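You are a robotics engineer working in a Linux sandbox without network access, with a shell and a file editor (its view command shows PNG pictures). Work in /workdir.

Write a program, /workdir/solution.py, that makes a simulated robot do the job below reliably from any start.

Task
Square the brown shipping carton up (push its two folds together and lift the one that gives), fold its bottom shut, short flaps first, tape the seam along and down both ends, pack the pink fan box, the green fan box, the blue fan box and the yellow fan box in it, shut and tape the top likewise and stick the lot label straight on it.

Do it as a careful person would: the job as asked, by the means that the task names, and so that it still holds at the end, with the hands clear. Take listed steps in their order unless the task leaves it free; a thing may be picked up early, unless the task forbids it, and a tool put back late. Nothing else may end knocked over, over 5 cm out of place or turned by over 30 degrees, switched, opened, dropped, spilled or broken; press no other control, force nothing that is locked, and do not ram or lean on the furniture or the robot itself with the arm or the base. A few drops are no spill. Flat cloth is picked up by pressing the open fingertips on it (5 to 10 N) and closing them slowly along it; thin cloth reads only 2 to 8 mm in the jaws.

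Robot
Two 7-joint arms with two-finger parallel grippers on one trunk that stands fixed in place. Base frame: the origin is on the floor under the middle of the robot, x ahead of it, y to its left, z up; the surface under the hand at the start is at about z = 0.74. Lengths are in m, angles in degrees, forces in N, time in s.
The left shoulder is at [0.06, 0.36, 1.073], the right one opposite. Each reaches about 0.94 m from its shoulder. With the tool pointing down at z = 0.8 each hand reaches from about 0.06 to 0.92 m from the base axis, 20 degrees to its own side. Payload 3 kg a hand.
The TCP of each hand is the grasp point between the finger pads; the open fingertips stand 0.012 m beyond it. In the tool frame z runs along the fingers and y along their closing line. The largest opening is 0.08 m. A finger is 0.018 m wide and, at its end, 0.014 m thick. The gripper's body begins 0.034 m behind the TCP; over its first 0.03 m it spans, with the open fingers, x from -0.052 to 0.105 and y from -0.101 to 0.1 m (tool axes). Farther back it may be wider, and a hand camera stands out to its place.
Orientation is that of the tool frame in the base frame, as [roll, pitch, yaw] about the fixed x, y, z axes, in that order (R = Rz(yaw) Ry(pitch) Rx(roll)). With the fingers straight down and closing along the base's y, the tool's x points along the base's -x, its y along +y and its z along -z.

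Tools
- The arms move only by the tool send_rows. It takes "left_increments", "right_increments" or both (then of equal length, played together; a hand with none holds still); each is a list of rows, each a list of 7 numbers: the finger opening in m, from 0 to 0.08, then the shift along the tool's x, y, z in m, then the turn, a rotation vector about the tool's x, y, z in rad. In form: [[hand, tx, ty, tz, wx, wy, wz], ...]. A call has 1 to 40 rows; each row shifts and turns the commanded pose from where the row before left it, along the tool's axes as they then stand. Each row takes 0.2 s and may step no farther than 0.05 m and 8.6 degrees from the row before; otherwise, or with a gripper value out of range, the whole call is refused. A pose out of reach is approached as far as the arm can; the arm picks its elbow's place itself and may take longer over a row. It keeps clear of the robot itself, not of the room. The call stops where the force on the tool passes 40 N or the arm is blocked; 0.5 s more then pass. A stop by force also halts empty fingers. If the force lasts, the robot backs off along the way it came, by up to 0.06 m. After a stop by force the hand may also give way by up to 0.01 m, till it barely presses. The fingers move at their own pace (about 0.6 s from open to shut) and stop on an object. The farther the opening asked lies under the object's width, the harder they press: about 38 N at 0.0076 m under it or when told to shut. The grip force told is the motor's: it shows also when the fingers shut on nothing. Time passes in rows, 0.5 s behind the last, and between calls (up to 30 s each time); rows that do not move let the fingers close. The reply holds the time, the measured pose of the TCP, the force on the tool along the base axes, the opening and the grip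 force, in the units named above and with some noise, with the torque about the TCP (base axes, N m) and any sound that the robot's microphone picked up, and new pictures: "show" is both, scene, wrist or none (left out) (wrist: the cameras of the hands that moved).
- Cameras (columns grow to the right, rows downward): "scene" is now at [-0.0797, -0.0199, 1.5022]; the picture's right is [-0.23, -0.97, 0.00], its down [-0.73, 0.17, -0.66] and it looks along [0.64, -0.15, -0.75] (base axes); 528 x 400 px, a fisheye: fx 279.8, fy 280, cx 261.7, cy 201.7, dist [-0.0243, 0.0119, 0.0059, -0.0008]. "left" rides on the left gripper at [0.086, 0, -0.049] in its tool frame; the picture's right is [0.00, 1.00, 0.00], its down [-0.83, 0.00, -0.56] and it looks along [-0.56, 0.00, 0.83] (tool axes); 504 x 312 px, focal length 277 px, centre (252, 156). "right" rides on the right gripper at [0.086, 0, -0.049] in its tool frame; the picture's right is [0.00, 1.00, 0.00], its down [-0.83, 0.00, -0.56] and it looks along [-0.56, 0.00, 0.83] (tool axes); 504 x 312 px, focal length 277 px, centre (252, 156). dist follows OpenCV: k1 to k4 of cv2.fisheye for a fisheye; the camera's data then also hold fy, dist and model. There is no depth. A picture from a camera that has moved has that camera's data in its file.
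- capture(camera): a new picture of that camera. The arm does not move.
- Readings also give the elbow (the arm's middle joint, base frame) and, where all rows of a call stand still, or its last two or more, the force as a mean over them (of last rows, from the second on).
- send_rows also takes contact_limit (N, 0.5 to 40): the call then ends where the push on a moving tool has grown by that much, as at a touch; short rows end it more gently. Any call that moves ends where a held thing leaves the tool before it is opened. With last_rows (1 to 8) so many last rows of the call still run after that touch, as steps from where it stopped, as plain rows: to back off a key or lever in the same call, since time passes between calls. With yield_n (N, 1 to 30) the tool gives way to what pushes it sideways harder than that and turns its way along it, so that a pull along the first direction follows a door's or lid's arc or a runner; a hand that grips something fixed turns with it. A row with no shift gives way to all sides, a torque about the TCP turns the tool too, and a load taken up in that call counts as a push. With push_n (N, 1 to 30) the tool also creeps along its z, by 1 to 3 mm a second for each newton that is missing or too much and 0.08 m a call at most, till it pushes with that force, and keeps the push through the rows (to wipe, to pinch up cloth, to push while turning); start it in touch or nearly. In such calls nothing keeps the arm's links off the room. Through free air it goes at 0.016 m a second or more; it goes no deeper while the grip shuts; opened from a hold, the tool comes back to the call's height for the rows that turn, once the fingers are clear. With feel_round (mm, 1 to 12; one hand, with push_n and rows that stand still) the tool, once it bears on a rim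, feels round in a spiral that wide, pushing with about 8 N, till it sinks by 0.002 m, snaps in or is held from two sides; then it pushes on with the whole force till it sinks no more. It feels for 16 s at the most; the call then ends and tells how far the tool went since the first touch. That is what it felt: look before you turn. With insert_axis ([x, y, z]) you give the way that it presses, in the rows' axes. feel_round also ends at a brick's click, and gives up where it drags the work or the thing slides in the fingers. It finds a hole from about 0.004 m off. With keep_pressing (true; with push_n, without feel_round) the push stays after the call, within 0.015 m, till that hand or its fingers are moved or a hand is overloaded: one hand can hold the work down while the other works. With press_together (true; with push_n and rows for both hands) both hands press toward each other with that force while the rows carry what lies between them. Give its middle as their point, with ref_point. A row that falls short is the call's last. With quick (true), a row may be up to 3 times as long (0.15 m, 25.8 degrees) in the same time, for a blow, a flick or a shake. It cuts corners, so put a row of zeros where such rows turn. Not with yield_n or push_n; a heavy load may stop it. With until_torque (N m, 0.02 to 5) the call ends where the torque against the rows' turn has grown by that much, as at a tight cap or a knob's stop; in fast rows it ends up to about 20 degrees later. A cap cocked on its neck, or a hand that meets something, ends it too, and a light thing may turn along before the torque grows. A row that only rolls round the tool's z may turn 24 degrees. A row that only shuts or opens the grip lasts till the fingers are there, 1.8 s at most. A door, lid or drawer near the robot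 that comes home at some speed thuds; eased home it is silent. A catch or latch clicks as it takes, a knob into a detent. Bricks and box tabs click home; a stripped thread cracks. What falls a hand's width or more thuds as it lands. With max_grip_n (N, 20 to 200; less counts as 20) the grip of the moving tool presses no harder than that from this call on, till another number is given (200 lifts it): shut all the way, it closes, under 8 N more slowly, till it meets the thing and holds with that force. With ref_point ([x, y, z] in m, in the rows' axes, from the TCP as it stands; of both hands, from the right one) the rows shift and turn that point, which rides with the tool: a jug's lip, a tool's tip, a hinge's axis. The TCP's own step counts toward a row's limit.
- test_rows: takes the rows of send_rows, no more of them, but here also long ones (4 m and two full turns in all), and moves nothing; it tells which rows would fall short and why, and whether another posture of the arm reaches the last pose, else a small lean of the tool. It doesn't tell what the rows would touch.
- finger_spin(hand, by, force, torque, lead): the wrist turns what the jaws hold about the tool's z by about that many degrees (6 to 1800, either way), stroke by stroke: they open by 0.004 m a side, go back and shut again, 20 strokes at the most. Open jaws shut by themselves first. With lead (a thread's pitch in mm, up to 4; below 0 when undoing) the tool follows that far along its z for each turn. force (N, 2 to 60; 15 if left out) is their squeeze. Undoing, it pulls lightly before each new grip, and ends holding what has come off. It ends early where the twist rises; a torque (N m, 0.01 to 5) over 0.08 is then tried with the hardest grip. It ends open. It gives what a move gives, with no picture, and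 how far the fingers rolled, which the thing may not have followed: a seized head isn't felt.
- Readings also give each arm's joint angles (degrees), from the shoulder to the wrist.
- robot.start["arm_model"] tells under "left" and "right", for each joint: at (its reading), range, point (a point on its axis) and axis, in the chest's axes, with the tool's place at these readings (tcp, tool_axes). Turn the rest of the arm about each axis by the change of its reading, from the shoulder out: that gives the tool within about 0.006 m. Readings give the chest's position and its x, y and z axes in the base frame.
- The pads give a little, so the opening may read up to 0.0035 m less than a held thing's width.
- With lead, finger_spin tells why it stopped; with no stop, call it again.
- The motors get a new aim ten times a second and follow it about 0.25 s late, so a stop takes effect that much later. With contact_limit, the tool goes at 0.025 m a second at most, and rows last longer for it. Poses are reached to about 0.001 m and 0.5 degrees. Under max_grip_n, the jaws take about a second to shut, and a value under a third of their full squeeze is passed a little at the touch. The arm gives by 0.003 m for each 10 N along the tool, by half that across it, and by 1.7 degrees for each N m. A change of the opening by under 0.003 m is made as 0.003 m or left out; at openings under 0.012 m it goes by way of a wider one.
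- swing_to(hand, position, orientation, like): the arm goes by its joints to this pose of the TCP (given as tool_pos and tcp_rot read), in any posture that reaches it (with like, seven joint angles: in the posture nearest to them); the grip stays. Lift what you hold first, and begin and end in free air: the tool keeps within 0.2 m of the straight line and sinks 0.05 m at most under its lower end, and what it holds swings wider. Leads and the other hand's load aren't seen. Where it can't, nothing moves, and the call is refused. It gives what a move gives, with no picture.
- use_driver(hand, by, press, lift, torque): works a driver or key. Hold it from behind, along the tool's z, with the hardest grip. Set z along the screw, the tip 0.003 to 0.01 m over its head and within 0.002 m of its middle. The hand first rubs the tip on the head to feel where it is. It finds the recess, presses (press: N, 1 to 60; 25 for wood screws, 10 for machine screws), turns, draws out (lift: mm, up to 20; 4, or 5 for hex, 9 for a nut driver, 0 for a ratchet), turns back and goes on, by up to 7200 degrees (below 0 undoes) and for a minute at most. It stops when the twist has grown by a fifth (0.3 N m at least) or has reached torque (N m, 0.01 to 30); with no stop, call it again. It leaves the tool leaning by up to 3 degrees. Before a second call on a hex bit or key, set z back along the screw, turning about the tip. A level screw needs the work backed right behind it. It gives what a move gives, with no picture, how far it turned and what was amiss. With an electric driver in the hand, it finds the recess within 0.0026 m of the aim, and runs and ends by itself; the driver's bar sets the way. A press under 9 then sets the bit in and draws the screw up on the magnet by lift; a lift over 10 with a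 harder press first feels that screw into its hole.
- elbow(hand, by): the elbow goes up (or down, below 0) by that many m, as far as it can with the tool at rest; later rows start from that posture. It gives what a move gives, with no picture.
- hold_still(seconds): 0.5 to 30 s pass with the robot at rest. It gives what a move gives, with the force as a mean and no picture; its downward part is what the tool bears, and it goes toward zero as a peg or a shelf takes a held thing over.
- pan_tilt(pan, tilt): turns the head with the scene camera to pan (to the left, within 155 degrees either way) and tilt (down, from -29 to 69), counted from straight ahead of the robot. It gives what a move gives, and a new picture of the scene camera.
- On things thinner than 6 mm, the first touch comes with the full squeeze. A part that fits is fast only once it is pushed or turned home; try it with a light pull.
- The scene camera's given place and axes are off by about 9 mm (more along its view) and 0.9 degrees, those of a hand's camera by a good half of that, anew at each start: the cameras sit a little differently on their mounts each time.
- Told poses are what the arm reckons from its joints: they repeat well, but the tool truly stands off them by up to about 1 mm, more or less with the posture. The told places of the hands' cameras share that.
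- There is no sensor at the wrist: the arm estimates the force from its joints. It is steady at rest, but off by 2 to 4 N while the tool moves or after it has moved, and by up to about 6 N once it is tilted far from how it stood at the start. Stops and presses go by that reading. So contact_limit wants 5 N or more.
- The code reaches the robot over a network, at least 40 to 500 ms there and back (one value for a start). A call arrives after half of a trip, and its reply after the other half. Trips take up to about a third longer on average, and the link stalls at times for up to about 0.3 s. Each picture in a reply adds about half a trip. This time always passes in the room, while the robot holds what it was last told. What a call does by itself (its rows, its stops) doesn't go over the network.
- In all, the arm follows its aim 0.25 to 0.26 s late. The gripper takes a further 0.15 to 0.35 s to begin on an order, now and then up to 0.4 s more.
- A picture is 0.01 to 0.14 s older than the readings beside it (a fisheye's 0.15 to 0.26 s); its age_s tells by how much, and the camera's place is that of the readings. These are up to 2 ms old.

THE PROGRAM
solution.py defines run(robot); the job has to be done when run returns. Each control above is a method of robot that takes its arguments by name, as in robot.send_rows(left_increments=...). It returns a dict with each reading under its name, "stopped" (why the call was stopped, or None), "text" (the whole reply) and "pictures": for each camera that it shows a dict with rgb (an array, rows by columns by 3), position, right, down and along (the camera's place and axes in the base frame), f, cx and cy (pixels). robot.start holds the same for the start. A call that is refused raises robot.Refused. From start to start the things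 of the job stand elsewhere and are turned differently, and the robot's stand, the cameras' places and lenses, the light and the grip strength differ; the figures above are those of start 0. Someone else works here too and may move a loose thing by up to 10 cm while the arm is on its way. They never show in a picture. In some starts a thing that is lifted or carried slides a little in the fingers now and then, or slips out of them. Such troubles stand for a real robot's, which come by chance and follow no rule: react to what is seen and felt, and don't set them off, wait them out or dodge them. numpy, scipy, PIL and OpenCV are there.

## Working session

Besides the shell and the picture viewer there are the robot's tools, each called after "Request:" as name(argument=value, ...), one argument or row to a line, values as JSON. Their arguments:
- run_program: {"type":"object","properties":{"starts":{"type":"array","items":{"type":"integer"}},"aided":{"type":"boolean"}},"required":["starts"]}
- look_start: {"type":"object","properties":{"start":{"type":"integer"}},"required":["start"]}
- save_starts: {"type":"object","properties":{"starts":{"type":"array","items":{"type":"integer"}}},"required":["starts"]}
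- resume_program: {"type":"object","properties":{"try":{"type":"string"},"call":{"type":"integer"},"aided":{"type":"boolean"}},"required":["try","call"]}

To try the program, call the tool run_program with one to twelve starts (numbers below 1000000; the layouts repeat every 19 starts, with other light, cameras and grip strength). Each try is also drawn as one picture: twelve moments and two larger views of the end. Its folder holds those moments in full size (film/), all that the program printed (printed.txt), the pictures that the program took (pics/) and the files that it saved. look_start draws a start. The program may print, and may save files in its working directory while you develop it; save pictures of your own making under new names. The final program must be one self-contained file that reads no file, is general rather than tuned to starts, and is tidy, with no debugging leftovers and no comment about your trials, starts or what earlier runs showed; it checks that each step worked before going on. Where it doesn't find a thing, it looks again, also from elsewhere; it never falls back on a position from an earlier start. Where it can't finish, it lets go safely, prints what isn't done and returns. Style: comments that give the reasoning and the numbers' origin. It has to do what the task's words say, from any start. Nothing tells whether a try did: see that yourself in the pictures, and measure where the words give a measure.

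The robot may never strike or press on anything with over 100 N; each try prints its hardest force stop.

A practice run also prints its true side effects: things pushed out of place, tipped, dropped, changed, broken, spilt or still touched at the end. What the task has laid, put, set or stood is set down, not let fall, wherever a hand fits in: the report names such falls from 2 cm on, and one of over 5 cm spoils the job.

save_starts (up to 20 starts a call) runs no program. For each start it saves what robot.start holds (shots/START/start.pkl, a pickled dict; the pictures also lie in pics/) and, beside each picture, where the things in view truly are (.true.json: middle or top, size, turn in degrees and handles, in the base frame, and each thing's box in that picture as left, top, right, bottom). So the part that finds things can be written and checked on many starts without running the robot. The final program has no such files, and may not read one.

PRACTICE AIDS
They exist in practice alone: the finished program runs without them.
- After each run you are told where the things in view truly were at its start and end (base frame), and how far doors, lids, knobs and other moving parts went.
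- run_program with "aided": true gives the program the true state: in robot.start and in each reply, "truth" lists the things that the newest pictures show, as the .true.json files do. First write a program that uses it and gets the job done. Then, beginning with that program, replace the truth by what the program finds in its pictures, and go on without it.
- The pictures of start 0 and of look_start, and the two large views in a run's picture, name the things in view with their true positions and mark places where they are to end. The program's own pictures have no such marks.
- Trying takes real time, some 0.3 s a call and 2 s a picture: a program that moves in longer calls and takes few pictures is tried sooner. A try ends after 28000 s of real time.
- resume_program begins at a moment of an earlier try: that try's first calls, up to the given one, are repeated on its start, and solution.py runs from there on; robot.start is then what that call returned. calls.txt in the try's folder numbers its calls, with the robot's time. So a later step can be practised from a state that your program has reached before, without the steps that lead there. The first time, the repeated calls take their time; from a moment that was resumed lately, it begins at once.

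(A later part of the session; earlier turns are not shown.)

```bash
cd /workdir && cat src/d_things.py src/e_poses.py
```

```text
# ---------------------------------------------------------------- the things' shapes (measured sizes)

TABLE_WIDTH = 1.24
HALF_LENGTH, HALF_WIDTH = 0.1238, 0.0885  # of the made-up carton, outside
HALF_WALL, FLAP, BOARD = 0.0505, 0.0865, 0.0035
FLAT_HALF_LENGTH, FLAT_HALF_WIDTH = 0.206, 0.1365
CREASE = 0.035  # the upper layer's middle crease lies this far from the flat carton's middle, towards e
BOX_HALF = np.array([0.065, 0.0225, 0.019])
BOX_COLOURS = ("pink", "green", "blue", "yellow")
LABEL_HALF, LABEL_Z = np.array([0.057, 0.038]), 0.815

FLAT_CARTON = np.concatenate([
    cuboid((-FLAT_HALF_LENGTH, -HALF_WALL, TABLE), (FLAT_HALF_LENGTH, HALF_WALL, TABLE + 0.009)),
    cuboid((-CREASE, -FLAT_HALF_WIDTH, TABLE), (0.202, FLAT_HALF_WIDTH, TABLE + BOARD)),
    cuboid((-0.202, -0.1335, TABLE + 0.004), (0.202, 0.1335, TABLE + 0.009)),
    cuboid((-0.202, -FLAT_HALF_WIDTH, TABLE + 0.0095), (CREASE, FLAT_HALF_WIDTH, TABLE + 0.013))])
FAN_BOX = cuboid(-BOX_HALF, BOX_HALF) + Z * (TABLE + BOX_HALF[2])
# The label's heading runs from its loose end to the back of the feeder.
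LABEL = cuboid((*-LABEL_HALF, LABEL_Z), (*LABEL_HALF, LABEL_Z))[4:5]
FEEDER = cuboid((-0.028, -0.06, TABLE), (0.085, 0.06, LABEL_Z))
# The leaflet's board leans back from its foot.
LEAFLET = np.array([[(0, -0.21, TABLE), (0, 0.21, TABLE), (0.13, 0.21, 1.005), (0.13, -0.21, 1.005)]])
# The gun lies on its side, heading from handle to nose; its frame's origin is its middle, GUN_Z high.
ROLL = np.array([0.036, 0.0105, 0])
GUN = np.concatenate([cuboid((-0.152, -0.0258, -0.015), (-0.028, -0.0062, 0.015)), drum(*ROLL[:2], 0.054, -0.024, 0.024)])
GUN_Z = 0.769


def lying(colour, quads):
    return Thing(colour, lambda spot: place(quads, spot))


def carried(colour, quads, pose, holding, values, spread):
    """A thing in a hand; `holding(values)` gives the hand's pose in the thing's own frame."""
    def shape(values):
        hand = holding(values)
        return (quads - hand.position) @ hand.R @ pose.R.T + pose.position

    return Thing(colour, shape, values, spread)


class Stance(NamedTuple):
    """How the made-up carton stands: on a long wall or not, the height of its middle, and if the lower end is shut."""
    on_wall: bool
    height: float
    shut: bool


TUBE, BOTTOM_UP = Stance(True, 0.8285, False), Stance(False, 0.8765, False)
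ON_SIDE, UPRIGHT = Stance(True, 0.8285, True), Stance(False, 0.792, True)


def carton_quads(stance, values):
    """Values: the spot, the walls' skew, and how far the upper flaps are folded in (left, near, right, far).

    On a long wall, the upper flaps point at the robot and a positive skew leans the top to the right.
    """
    skew, flaps, half = values[3], values[4:], Z * HALF_WALL
    corners = np.array([(u * HALF_LENGTH + v * HALF_WIDTH * sind(skew), v * HALF_WIDTH * cosd(skew), 0)
                        for u, v in ((1, -1), (1, 1), (-1, 1), (-1, -1))])
    quads = []
    for i, (a, b, angle) in enumerate(zip(corners, np.roll(corners, -1, 0), flaps)):
        quads.append([a - half, b - half, b + half, a + half])
        along = unit(b - a)
        for up, fold in ((Z, angle), (-Z, 90 * stance.shut)):
            hinge = up * (HALF_WALL + BOARD / 2 * sind(fold) - (0 if i % 2 else BOARD))
            p, q = a + hinge + along * BOARD, b + hinge - along * BOARD
            tip = FLAP * (up * cosd(fold) + np.array([-along[1], along[0], 0]) * sind(fold))
            quads.append([p, q, q + tip, p + tip])
    if stance.on_wall:
        return place(np.array(quads) @ rot(X, 90), values) + Z * (TABLE + HALF_WIDTH * cosd(skew))
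    return place(quads, values) + Z * stance.height


def made_up(stance, spot, flaps=(0, 0, 0, 0)):
    return Thing("card", lambda values: carton_quads(stance, values), (*spot, 0, *flaps), (0.05, 0.05, 20, 5, 8, 8, 8, 8))


# ---------------------------------------------------------------- finding them on the table

def find_table(picture):
    """The table's near left corner and its heading away from the robot.

    In front, the grey top ends in a dark band; on the left it ends where anything else begins.
    """
    top, dark = picture.mask("table") * picture.clear, (picture.bright < 0.5 * picture.grey_level) * picture.clear
    offsets = np.arange(0.15, 0.7, 0.002)

    def front(angle):
        points = grid((0, 0, angle), offsets, np.arange(-0.7, 0.3, 0.01), TABLE)
        both = picture.sample(top, points)[6:] * picture.sample(dark, points)[:-6]
        return np.convolve(both.sum(1), np.ones(5) / 5, "same")

    scores = {angle: front(angle) for angle in np.arange(-15, 15.1, 0.5)}
    angle = max(scores, key=lambda a: scores[a].max())
    if scores[angle].max() < 20:
        raise Trouble("the table's edge was not found")
    near = offsets[scores[angle].argmax() + 3]
    share = picture.sample(top, grid((0, 0, angle), near + np.arange(0.03, 0.4, 0.01), offsets, TABLE)).mean(0)
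    left = offsets[np.cumsum(share - 0.3).argmax()]
    return np.array([*place([near, left, 0], (0, 0, angle))[:2], angle])


def find(thing, picture, table, area, height, headings, depth=0.6):
    """Searches the table for a thing, starting at each patch of its colour that has about its `area` (m^2)."""
    cell = 0.004
    along, across = np.arange(0, depth, cell), np.arange(-TABLE_WIDTH, -0.005, cell)
    top = grid(table, along, across, TABLE)
    on_table = np.zeros_like(picture.clear)
    cv2.fillPoly(on_table, [np.int32(picture.project(np.concatenate([top[0], top[:, -1], top[-1, ::-1], top[::-1, 0]])))], 1)
    points = grid(table, along, across, height)
    patches = np.uint8(picture.sample(picture.mask(thing.colour) * picture.clear * on_table, points) > 0.5)
    patches = cv2.morphologyEx(patches, cv2.MORPH_CLOSE, np.ones((3, 3), np.uint8))
    count, labels, stats, _ = cv2.connectedComponentsWithStats(patches)
    middles = [points[labels == i].mean(0)[:2] for i in range(1, count) if stats[i, cv2.CC_STAT_AREA] * cell ** 2 > 0.2 * area]
    if not middles:
        raise Trouble(f"nothing {thing.colour} was found on the table")
    search(thing, picture, [(*middle, angle) for middle in middles for angle in headings], within=on_table)
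    return thing


def find_box(colour, picture, table):
    return find(lying(colour, FAN_BOX), picture, table, 0.008, 0.77, range(0, 180, 20))


def find_gun(picture, table):
    """The roll alone does not tell the heading, so the search starts all round it."""
    gun = find(lying("gun", GUN + Z * GUN_Z), picture, table, 0.012, GUN_Z, range(0, 360, 30))
    roll = place(ROLL, gun.spot)
    search(gun, picture, [(*(roll - rot(Z, a) @ ROLL)[:2], a) for a in range(0, 360, 6)], steps=(0.01, 0.01, 4))
    gun.values[2] = wrap(gun.values[2])
    return gun


def find_label(picture, table):
    """The white label is told from other white things by the dark feeder that it lies on."""
    inner = np.array([*place([0.05, -0.03, 0], table)[:2], table[2]])
    feeder = find(lying("dark", FEEDER), picture, inner, 0.012, 0.79, range(0, 360, 30), depth=0.5)
    label = lying("white", LABEL)
    middle = place([0.03, 0, 0], feeder.spot)
    near = np.zeros_like(picture.clear)
    cv2.fillConvexPoly(near, np.int32(picture.project(middle + Z * LABEL_Z + [heading(a) * 0.11 for a in range(0, 360, 20)])), 1)
    guesses = [(middle[0] + dx, middle[1], angle) for dx in (-0.03, 0) for angle in range(-90, 90, 12)]
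    search(label, picture, guesses, steps=(0.01, 0.01, 8), within=near)
    label.values[2] = wrap(label.values[2], 180)  # a feeder offers the loose end to the worker
    return label


def find_leaflet(picture, table):
    leaflet = lying("white", LEAFLET)
    board = cv2.morphologyEx(np.uint8(picture.mask("white")), cv2.MORPH_CLOSE, np.ones((11, 11), np.uint8))
    guesses = grid(table, np.arange(0.3, 0.6, 0.05), np.arange(-1.1, -0.1, 0.06), 0).reshape(-1, 3) + [0, 0, table[2]]
    search(leaflet, picture, guesses, steps=(0.02, 0.02, 4), mask=board)
    return leaflet


def find_flat_carton(picture, table):
    return find(lying("card", FLAT_CARTON), picture, table, 0.11, 0.75, range(0, 180, 15), depth=0.45)


def crease_side(spot, pictures):
    """+1 if the dark crease on top of the flat carton lies on the side of its heading, else -1."""
    contrast = {1: 0.0, -1: 0.0}
    for picture, side in itertools.product(pictures, contrast):
        points = grid(spot, side * CREASE + np.arange(-0.014, 0.0141, 0.001), np.arange(-0.12, 0.12, 0.005), 0.753)
        seen = picture.sample(picture.clear * picture.mask("card"), points[[0, -1]]).min(0) > 0.9
        if seen.sum() > 10:
            profile = picture.sample(picture.bright, points)[:, seen].mean(1)
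            contrast[side] += 1 - profile.min() / np.median(profile)
    return max(contrast, key=contrast.get)


# ---------------------------------------------------------------- the hands' poses for each piece of work
# In these, `side` is +1 for the left hand or end and -1 for the right one. A finger's edge is 0.009 from its middle.

EDGE = 0.009
CLEAR_Z = 1.1  # hands swing about above the leaflet and the carton's tallest stance, both about 1.01
PARK = {"left": Pose(np.array([0.40, 0.40, 1.14]), down(-50)), "right": Pose(np.array([0.36, -0.58, 1.16]), down(40))}


def gaze(target, yaw, distance, lean=0):
    """Turns the hand's camera, which looks 34 degrees off the fingers, on a point."""
    R = down(yaw, lean)
    return Pose(target - distance * leaning(heading(yaw), 34 + lean) - R @ [0.086, 0, -0.049], R)


def watching(side, spot):
    """Sees the carton, top and end wall, from beyond one end, and leaves the head its view."""
    return gaze(np.append(spot[:2], 0.87), spot[2] + 90 + 90 * side, 0.42, 8)


def dragging(hand, point):
    """Shut fingers on a point, leaning away from the shoulder for more reach."""
    away = heading(bearing(point - SHOULDER[hand]))
    return tip_at(point, frame(leaning(away, 20), away), 0.0, -EDGE)


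def at_fold(side, spot, along, height, lean, flank):
    """A point of the fingers' flank (x, z in the tool's frame) at a fold of the carton; the hand leans to the left."""
    middle, e, f = axes(spot, height)
    R = frame(leaning(-e, lean), side * e)
    return Pose(middle + e * along - f * 0.015 - R @ [flank[0], 0, flank[1]], R, 0.04)


def raising(spot, angle, squeeze):
    """The right fold goes straight up till the end walls (0.17 long) stand at an angle; the left hand follows the other.

    From 40 degrees on the hands lean: the left one stays clear of its wall, the right one comes to rest on its edge.
    """
    lean = min(30, max(0, angle - 40))
    left = at_fold(1, spot, 0.204 - squeeze - 0.17 * (1 - cosd(angle)), 0.7415 + 0.018 * sind(0.8 * lean), 0.8 * lean,
                   (-EDGE, 0.012))
    return left, at_fold(-1, spot, squeeze - 0.2055, max(0.7535, 0.7475 + 0.17 * sind(angle)), lean, (-EDGE, 0))


RAISED_AT = -0.036  # how far along the flat carton's e the tube's lower wall then lies


def leaning_over(spot, angle, radius=0.1695):
    """The right hand on the tube's upper right edge, with the end walls at an angle; `spot` is that of the lower wall.

    The fingers just touch at a radius of 0.1745 round the lower right edge; less presses the tube onto the table.
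    """
    return at_fold(-1, spot, -0.12 - radius * cosd(angle - 4), TABLE + BOARD + radius * sind(angle - 4), 30, (0, 0))


def at_end(side, point, azimuth, roll, half, tilt=6):
    """Fingertips against an end wall, `half` from the middle. Rolling from -90 to 0 turns the near side up.

    The left hand lags by 15 degrees, which lifts the far end of its body over the label feeder.
    """
    e = heading(azimuth)
    up = rot(e, roll - 15 * (side > 0)) @ Z
    tilt *= cosd(roll)
    R = frame(-side * e * cosd(tilt) - up * sind(tilt), up)
    return tip_at(point + side * e * half + up * EDGE, R, 0.02, EDGE)


class Turn(NamedTuple):
    """A quarter turn: the grip (towards the robot, up) from the carton's middle, and how far beyond the work spot it lands."""
    before: Stance
    after: Stance
    grip: tuple
    beyond: float
    tilt: float  # the hands rise to this as they set the carton down, to keep the wrists off the table's things


TURNS = (Turn(TUBE, BOTTOM_UP, (0.02, 0.061), 0, 6), Turn(BOTTOM_UP, ON_SIDE, (0.02, 0.0235), 0.043, 6),
         Turn(ON_SIDE, UPRIGHT, (0.028, 0.058), 0, 25))
TURN_Z = 1.02  # the carton's far corner swings 0.22 under the grip


def landing(turn, work):
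    return np.append(work[:2] + axes(work)[2][:2] * turn.beyond, work[2])


def turn_grips(turn, start, goal):
    near, up = turn.grip
    return (axes(start, turn.before.height + up)[0] - axes(start)[2] * near,
            axes(goal, turn.after.height + near + 0.0005)[0] + axes(goal)[2] * up)


# Heights of the short flaps' hinges, of the long flaps' hinges and of the shut flaps' face.
LEVELS = {BOTTOM_UP: (0.923, 0.927, 0.929), UPRIGHT: (0.841, 0.843, 0.845)}
HINGE_ALONG, HINGE_ACROSS = 0.122, 0.087


def inside(spot, z, along, across=0.027, roll=0, opening=None):
    """Fingers down, closing along the seam. At 0.027 across, camera and body just fit between the long flaps."""
    middle, e, f = axes(spot, z)
    return Pose(middle + e * along + f * across, frame(leaning(e, roll), -f), opening)


def on_short_flap(side, spot, inward, height):
    """The back of the inner finger, 0.054 from the TCP, inside and above a short bottom flap's hinge."""
    return inside(spot, LEVELS[BOTTOM_UP][0] + height + 0.012, side * (HINGE_ALONG - inward + 0.054), opening=0.08)


def at_corner(side, spot, inward, height, across, roll, opening=0.08, far=False):
    """From beyond an end, one finger on the short top flap (the near one, or the far one's pad), one by the far flap."""
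    middle, e, f = axes(spot, LEVELS[UPRIGHT][0] + height)
    up = rot(e, roll) @ Z
    R = frame(-side * e * cosd(20) - up * sind(20), up)
    finger = (opening / 2 if far else -opening / 2 - 0.014) * np.sign(R[:, 1] @ f)
    return tip_at(middle + side * e * (HINGE_ALONG - inward) + f * across, R, opening, -EDGE, finger)


def on_long_flap(side, spot, stance, angle, radius=0.062, off=0.0):
    """Fingertips on a long flap that stands at an angle: the left hand has the near one, the right hand the far one.

    The hands lean apart as their fingertips come together.
    """
    middle, _, f = axes(spot, LEVELS[stance][1])
    inward = side * f
    tip = (middle - inward * HINGE_ACROSS + (inward * sind(angle) + Z * cosd(angle)) * radius
           + (Z * sind(angle) - inward * cosd(angle)) * (0.002 + off))
    return tip_at(tip, frame(leaning(inward, min(25, 5 + angle / 3)), -inward), 0.06, -EDGE if angle < 65 else EDGE)


def holding(spot, stance, height, along=-0.055, yaw=57, lean=36):
    """The left hand astride the seam, a finger on each long flap, leaning out of the gun's way."""
    middle, e, _ = axes(spot, LEVELS[stance][2] + height)
    away = -heading(spot[2] + yaw)
    return tip_at(middle + e * along, frame(leaning(away, lean), away), 0.08, -EDGE)


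# The jaws hold the gun's handle; a `hold` is the gun's pitch in them and the TCP's x and z in the gun's frame.
NOMINAL_HOLD = (66, -0.133, 0)
NOSE, ROLLER, ROLLER_RADIUS = np.array([0.1535, -0.017, -0.029]), np.array([0.1415, -0.0505, 0]), 0.012
TAPE_LEG = {BOTTOM_UP: 0.052, UPRIGHT: 0.045}  # how far down the ends; at the top the gun must stay off the table


def gun_holding(hold):
    return Pose(np.array([hold[1], -0.017, hold[2]]), rot(Y, -hold[0]) @ down(0), 0.0)


def pivoting(spot, hold, pitch):
    """The hand on the handle while the gun, nose on the table, is pitched up and turns in the loose jaws.

    The last third of the turn comes from leaning the hand instead, which saves reach.
    """
    turned, lean = rot(Z, spot[2]), max(0, pitch - 15) * 0.4
    nose = place(NOSE + Z * GUN_Z, spot)
    return Pose(nose + turned @ rot(Y, pitch - lean) @ (gun_holding(hold).position - NOSE), down(spot[2], lean), 0.0)


def rolling(spot, stance, hold, along, height, pitch, normal=0, push=0):
    """The gun's roller at a place beside the carton, pressing with `push` on a face whose normal is given as an angle
    (0 left end, 90 top, 180 right end). The gun's nose points along e at a pitch of 0 and down at -90.
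    """
    middle, e, f = axes(spot, LEVELS[stance][2] + height)
    roller, outward = middle + e * along, e * cosd(normal) + Z * sind(normal)
    gun, hand = rot(f, pitch) @ np.column_stack([e, Z, f]), gun_holding(hold)
    position = roller + gun @ (hand.position - ROLLER)
    # Measured give in m per N: the arm's, and mainly the wrist's, across the long lever of the gun.
    soft = np.cross(f, unit(roller - position))
    give = 0.0004 * Z * outward[2] + 0.0003 * outward + 0.0029 * soft * (soft @ outward)
    return Pose(position - push * give, gun @ hand.R, 0.0)


# A `grip` on a fan box: camera at its tail (0) or head (180), TCP beyond its middle, lean, TCP's height.
PACKING_GRIPS = [(flip, 0.016, 0, 0.771) for flip in (0, 180)]
OTHER_GRIPS = [(flip, offset, lean, z) for lean in (0, 12, -12, 24, -24) for z in (0.771, 0.776)
               for offset in (0.016, -0.016, 0.034, -0.034) for flip in (0, 180)]


def on_box(spot, grip):
    flip, offset, lean, z = grip
    return Pose(np.append(spot[:2], z) + heading(spot[2] + flip) * offset, down(spot[2] + flip, lean), 0.066)


def with_label(tip, direction, slope, opening):
    """Fingers along a direction and sloping down, one above and one below the label; the camera is on their right."""
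    return tip_at(tip, frame(leaning(direction, 90 - slope), np.cross(direction, Z)), opening)


def peeling(label, pulled, opening=0.0):
    """Pinches the label 0.015 in from its loose end and peels it at 50 degrees; `pulled` is below 0 on the way in."""
    middle, u, _ = axes(label, LABEL_Z + 0.006)
    way = u if pulled < 0 else u * (1 - cosd(50)) + Z * sind(50)
    return with_label(middle - u * (LABEL_HALF[0] - 0.015) + way * pulled, u, 36 + min(6, max(0, pulled * 400)), opening)


LABEL_ACROSS = 0.043  # the middle of the far top flap, where the leaflet shows the label


def laying(spot, along, height, opening=0.0):
    middle, e, f = axes(spot, LEVELS[UPRIGHT][2] + height)
    return with_label(middle + f * LABEL_ACROSS + e * along, -e, 55, opening)


def dabbing(spot, along, height):
    middle, e, f = axes(spot, LEVELS[UPRIGHT][2] + height)
    return tip_at(middle + f * LABEL_ACROSS + e * along, frame(leaning(e, 25), -e), 0.03, EDGE)
```

```bash
cd /workdir && cat src/f_plan.py; cat dbg.py off.py last.sh
```

```text
# ---------------------------------------------------------------- planning where to work
# A `block` (spot, low corner, high corner) is something to keep clear of. A trial gives a score: 1 or more is at ease,
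# 0 or less is impossible.

ROOM, MARGIN = 0.012, 8  # distance from things and from a joint's limit that count as at ease


def feeder_blocks(label):
    return [(label, (-0.028, -0.062, TABLE), (0.087, 0.062, LABEL_Z)), (label, (*-LABEL_HALF, 0.808), (*LABEL_HALF, LABEL_Z))]


def leaflet_blocks(leaflet):
    return [(leaflet, (0.026 * i, -0.21, TABLE), (0.2, 0.21, TABLE + 0.053 * (i + 1))) for i in range(5)]


def gun_blocks(gun):
    return [(gun, (-0.153, -0.028, TABLE), (0, -0.004, 0.785)), (gun, (-0.02, -0.045, TABLE), (0.092, 0.066, 0.798)),
            (gun, (0.06, -0.064, TABLE), (0.156, 0.02, 0.798))]


def box_block(box):
    return box, (*-BOX_HALF[:2], TABLE), (*BOX_HALF[:2], TABLE + 2 * BOX_HALF[2])


def carton_block(spot, top):
    return spot, (-HALF_LENGTH, -HALF_WIDTH, TABLE), (HALF_LENGTH, HALF_WIDTH, top)


def gap(spheres, blocks):
    least = 1.0
    for spot, low, high in blocks:
        local = (spheres[:, :3] - [spot[0], spot[1], 0]) @ rot(Z, spot[2])
        beyond = np.maximum(low - local, local - high)
        least = min(least, (np.linalg.norm(np.maximum(beyond, 0), axis=1) + np.minimum(beyond.max(1), 0) - spheres[:, 3]).min())
    return least


def rims(quads):
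    """Points along the edges of quads, as spheres without size."""
    points = quads[:, :, None] + (np.roll(quads, -1, 1) - quads)[:, :, None] * np.arange(8)[:, None] / 8
    return np.pad(points.reshape(-1, 3), ((0, 0), (0, 1)))


def filled(use):
    """The spheres that a use of space fills, and the ease of reaching it. A use is (hand, pose) or spheres."""
    if isinstance(use, np.ndarray):
        return use, 1
    hand, pose = use
    joints, margin = posture(hand, pose.position, pose.R)
    spheres = hand_spheres(pose.position, pose.R, 0.08 if pose.opening is None else pose.opening)
    return spheres if joints is None else np.concatenate([spheres, arm_spheres(hand, joints)]), margin / MARGIN


def trials(uses, blocks, room=ROOM):
    for use in uses:
        spheres, ease = filled(use)
        yield min(ease, gap(spheres, blocks) / room)


def best_of(candidates, tried, what):
    """The first candidate that is at ease in all its trials, or else the one whose worst trial is best."""
    best, best_score = None, 0
    for candidate in candidates:
        score = 1
        for trial in tried(candidate):
            score = min(score, trial)
            if score <= best_score:
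                break
        else:
            best, best_score = candidate, score
            if score == 1:
                break
    if best is None:
        raise Trouble(f"there is no room for {what}")
    return best


def depth_on(table, point):
    """How far a point lies inside the table's front and left edges."""
    ahead, left, _ = (np.append(point[:2], 0) - axes(table)[0]) @ rot(Z, table[2])
    return min(ahead, -left)


def turn_uses(turn, start, goal, tilt):
    first, last = turn_grips(turn, start, goal)
    for hand, side in SIDE.items():
        for half in (0.118, 0.145):
            yield hand, at_end(side, last, goal[2], 0, half, tilt)
            yield hand, at_end(side, first, start[2], -90, half)
        yield hand, at_end(side, np.append(last[:2], CLEAR_Z), goal[2], 0, 0.19)
        yield hand, at_end(side, np.append(first[:2], CLEAR_Z), start[2], -90, 0.19)
    for stance, spot in ((turn.before, start), (turn.after, goal)):
        yield rims(made_up(stance, spot).quads())


def work_uses(work):
    """The outermost poses of all that is done at the work spot, but for the label."""
    for side in (-1, 1):
        yield "left", inside(work, 0.783, side * 0.027, roll=side * 13, opening=0.066)
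        yield "left", inside(work, 0.88, side * 0.014, roll=side * 13, opening=0.066)
    yield "left", inside(work, 1.0, 0)
    for turn, following in zip(TURNS[::-1], TURNS[-2::-1]):
        yield from turn_uses(turn, landing(following, work), landing(turn, work), turn.tilt)
    for hand, side in SIDE.items():
        yield hand, at_corner(side, work, 0.024, -0.008, 0.023, -43, 0.02)
        yield hand, at_corner(side, work, 0.024, 0.004, 0.045, -7, 0.064, True)
        yield hand, at_corner(side, work, -0.015, 0.05, 0.023, -25)
        yield hand, on_short_flap(side, work, -0.02, 0.17)
        for stance in LEVELS:
            yield hand, on_long_flap(side, work, stance, 0, off=0.02).moved(Z * 0.1)
            yield hand, on_long_flap(side, work, stance, 84, 0.047)
    for stance, leg in TAPE_LEG.items():
        for along in (-0.055, 0.02):
            yield "left", holding(work, stance, -0.014, along)
        for along, height, pitch in ((0.18, 0.02, -60), (0.17, -leg, -80), (0.124, 0.012, -80), (-0.112, 0.012, -38), (-0.226, -leg, -38)):
            yield "right", rolling(work, stance, NOMINAL_HOLD, along, height, pitch)


def nose_use(work):
    """The gun's nose where the top tape begins."""
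    middle, e, _ = axes(work, LEVELS[UPRIGHT][2] - TAPE_LEG[UPRIGHT])
    return np.array([(*(middle + e * 0.17 + Z * 0.02), 0.04), (*(middle + e * 0.22 + Z * 0.1), 0.056)])


def flat_rims(spot):
    return rims(place(FLAT_CARTON[[5, 17]], spot))


def squaring_uses(spot, work):
    yield flat_rims(spot)
    for angle, squeeze in ((72, 0.002), (0, -0.008)):
        yield from zip(HANDS, raising(spot, angle, squeeze))
    tube = shifted(spot, RAISED_AT)
    yield "right", leaning_over(tube, 135)
    yield from turn_uses(TURNS[0], tube, work, TURNS[0].tilt)
    leaning_tube = made_up(TUBE, shifted(tube, 0.075))
    leaning_tube.values[3] = -45
    yield rims(leaning_tube.quads())


def spots_near(spot, table, depths, lefts, headings, per_degree):
    """Spots at some depths on the table, the nearest to a wished one first."""
    spots = [np.array([table[0] + depth - (y - table[1]) * math.tan(math.radians(table[2])), y, angle])
             for depth in depths for y in lefts for angle in headings]
    return sorted(spots, key=lambda other: np.linalg.norm((other - spot) * [1, 1, per_degree]))


def plan_work(table, label, blocks):
    """Where the carton is folded, packed and taped. Turned a little to the right, both arms reach round it best."""
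    def tried(work):
        yield (depth_on(table, work) - 0.089) / 0.02
        yield gap(nose_use(work), feeder_blocks(label)) / ROOM
        yield from trials(work_uses(work), blocks)

    spots = spots_near((0.52, -0.2, 70), table, np.arange(0.11, 0.22, 0.02), np.arange(-0.26, -0.03, 0.02), range(65, 91, 5), 0.005)
    return best_of(spots, tried, "the work")


def drag_points(start, goal, share):
    """Where the two hands press on a carton that is dragged; they pass side by side half way."""
    spot = start + (goal - start) * share
    across = heading(80 + (goal[2] - start[2]) * (share - 0.5)) * 0.1
    return {hand: axes(spot)[0] + side * across for hand, side in SIDE.items()}


def plan_drag(start, goal, table, blocks):
    """The spots through which the flat carton is dragged: straight, or by way of one where it has room to turn."""
    leeway = min(ROOM, gap(flat_rims(start), blocks) - 0.002)

    def tried(way):
        for a, b in zip(way, way[1:]):
            for share in np.linspace(0.1, 1, 10):
                yield (gap(flat_rims(a + (b - a) * share), blocks) - leeway) / 0.002 + 1
                yield min(depth_on(table, point) for point in drag_points(a, b, share).values()) / 0.03

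    turning = [shifted((*start[:2], 0), x, y, start[2]) for x in np.arange(-0.16, 0.1, 0.02) for y in np.arange(-0.1, 0.11, 0.02)]
    turning.sort(key=lambda via: np.linalg.norm((via - start)[:2]) + np.linalg.norm((via - goal)[:2]))
    return best_of([[start, goal]] + [[start, via, goal] for via in turning], tried, "dragging the carton")


def plan_squaring(flat, work, table, blocks):
    """The spot nearest to the flat carton at which it can be squared up and then taken between the hands."""
    def tried(spot):
        yield (depth_on(table, spot) - 0.08) / 0.02
        yield from trials(squaring_uses(spot, work), blocks)

    spots = spots_near(flat, table, np.arange(0.1, 0.26, 0.02), np.arange(-0.36, 0, 0.02), range(65, 101, 5), 0.002)
    return best_of([flat, *spots] if 65 <= flat[2] <= 100 else spots, tried, "squaring the carton")


def plan_labelling(carton, label, table, blocks):
    """The spot nearest to the shut carton at which it leaves the hand room to come at the label."""
    def tried(spot):
        yield (depth_on(table, spot) - 0.085) / 0.02
        yield gap(rims(made_up(UPRIGHT, spot, (90,) * 4).quads()), blocks) / ROOM
        yield from trials([("left", peeling(label, pulled, 0.04)) for pulled in (-0.035, 0)], [carton_block(spot, 0.845)])
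        yield from trials([("left", laying(spot, 0.042, 0.18)), ("left", laying(spot, 0.032, 0.035)),
                           ("left", laying(spot, 0.09, 0.04)), ("right", dabbing(spot, -0.052, 0))], blocks)

    spots = spots_near(carton, table, np.arange(0.105, 0.24, 0.02), np.arange(-0.44, 0.2, 0.02), [carton[2]], 0)
    return best_of([carton, *spots], tried, "labelling the carton")


def grip_trials(box, grip, blocks):
    pose = on_box(box, grip)
    return trials([("left", pose), ("left", pose.raised(0.92))], blocks + [box_block(box)], 0.008)


def plan_box_place(box, grip, taken, table, blocks):
    """A place for a box that is clear of the spheres `taken` and where it can be picked up for packing."""
    def tried(spot):
        yield min(depth_on(table, corner) for corner in place(FAN_BOX[4], spot)) / 0.02
        yield gap(taken, [box_block(spot)]) / 0.03
        yield gap(rims(place(FAN_BOX, spot)), blocks) / 0.045
        yield from grip_trials(spot, grip, blocks)
        yield from grip_trials(spot, PACKING_GRIPS[grip[0] // 180], blocks)

    spots = [np.array([x, y, angle + grip[0]]) for x in np.arange(0.36, 0.82, 0.03) for y in np.arange(-0.1, 0.5, 0.03)
             for angle in (0, 90, -90, 180)]
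    spots.sort(key=lambda spot: np.linalg.norm((spot - box)[:2]) + 0.0005 * abs(wrap(spot[2] - box[2])))
    return best_of(spots, tried, "a box")


# ---- development only
import pickle, os
np.set_printoptions(precision=4, suppress=True, linewidth=200)
_pic = Rig.picture
_n = [0]
def _picture(self, name):
    p = _pic(self, name)
    R = self.readings
    tag = f"p{_n[0]:03d}_{name}"; _n[0] += 1
    pickle.dump(dict(name=name, data=p.data, joints={h: self.joints(h) for h in HANDS}, opening={h: self.opening(h) for h in HANDS},
                     pose={h: tuple(self.pose(h)) for h in HANDS}, truth=R.get('truth'), clock=R['clock']), open(tag + '.pkl', 'wb'))
    p.tag = tag
    return p
Rig.picture = _picture
from S import *
import pickle,glob,json
np.set_printoptions(precision=4, suppress=True, linewidth=200)
def start_pics(s):
    st=pickle.load(open(f'/workdir/shots/{s}/start.pkl','rb'))
    sp=np.concatenate([arm_spheres(h,st[h+'_joint angles']) for h in HANDS]+[hand_spheres(np.array(st[h+'_tool_pos']),down(0),0.08) for h in HANDS])
    return {n:Picture(Camera(n),d,sp) for n,d in st['pictures'].items()}
def run_pics(d,cams=None,sel='*'):
    cams=cams or {n:Camera(n) for n in('scene','left','right')}; out=[]
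    for f in sorted(glob.glob(f'{d}/p{sel}_*.pkl')):
        k=pickle.load(open(f,'rb')); sp=np.concatenate([arm_spheres(h,k['joints'][h]) for h in HANDS]+[hand_spheres(*k['pose'][h]) for h in HANDS])
        p=Picture(cams[k['name']],k['data'],sp); p.k=k; p.tag=f.split('/')[-1][:-4]; t=k['truth'] or []
        p.truth={x['name']:x for x in (t['things'] if isinstance(t,dict) else t)}; out.append(p)
    return out,cams
def draw(p,things,sc=2,extra=(),crop=None,edges=True):
    im=cv2.resize(p.data['rgb'][:,:,::-1],None,fx=sc,fy=sc,interpolation=cv2.INTER_CUBIC)
    cl=cv2.resize(p.clear,None,fx=sc,fy=sc,interpolation=cv2.INTER_NEAREST); im[cl==0]=im[cl==0]*0.6
    T=lambda uv:np.int32(((uv+0.5)*sc-0.5)*8)
    for t in things:
        for q in t.quads():
            r=(q[:,None]+(np.roll(q,-1,0)-q)[:,None]*np.arange(4)[:,None]/4).reshape(-1,3); cv2.polylines(im,[T(p.project(r))],True,(255,255,0),1,cv2.LINE_AA,3)
        if edges and t.colour!='dark':
            n,E=outline(t,p,0.006)
            if E:
                for uv in E[4]: cv2.circle(im,tuple(int(v) for v in T(uv)),8,(0,0,255),-1,cv2.LINE_AA,3)
    for P in extra: cv2.polylines(im,[T(p.project(P))],False,(0,255,0),1,cv2.LINE_AA,3)
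    if crop: im=im[int(crop[1]*sc):int(crop[3]*sc),int(crop[0]*sc):int(crop[2]*sc)]
    cv2.putText(im,getattr(p,'tag',''),(3,14),0,0.5,(0,255,255),1)
    return im
def mont(ims,cols,out='/workdir/v/a.png'):
    H=max(i.shape[0] for i in ims);W=max(i.shape[1] for i in ims); rows=-(-len(ims)//cols); M=np.zeros((rows*H,cols*W,3),np.uint8)
    for k,i in enumerate(ims): M[k//cols*H:k//cols*H+i.shape[0],k%cols*W:k%cols*W+i.shape[1]]=i
    cv2.imwrite(out,M)
#!/bin/bash
ls -d /workdir/runs/* | tail -1
```

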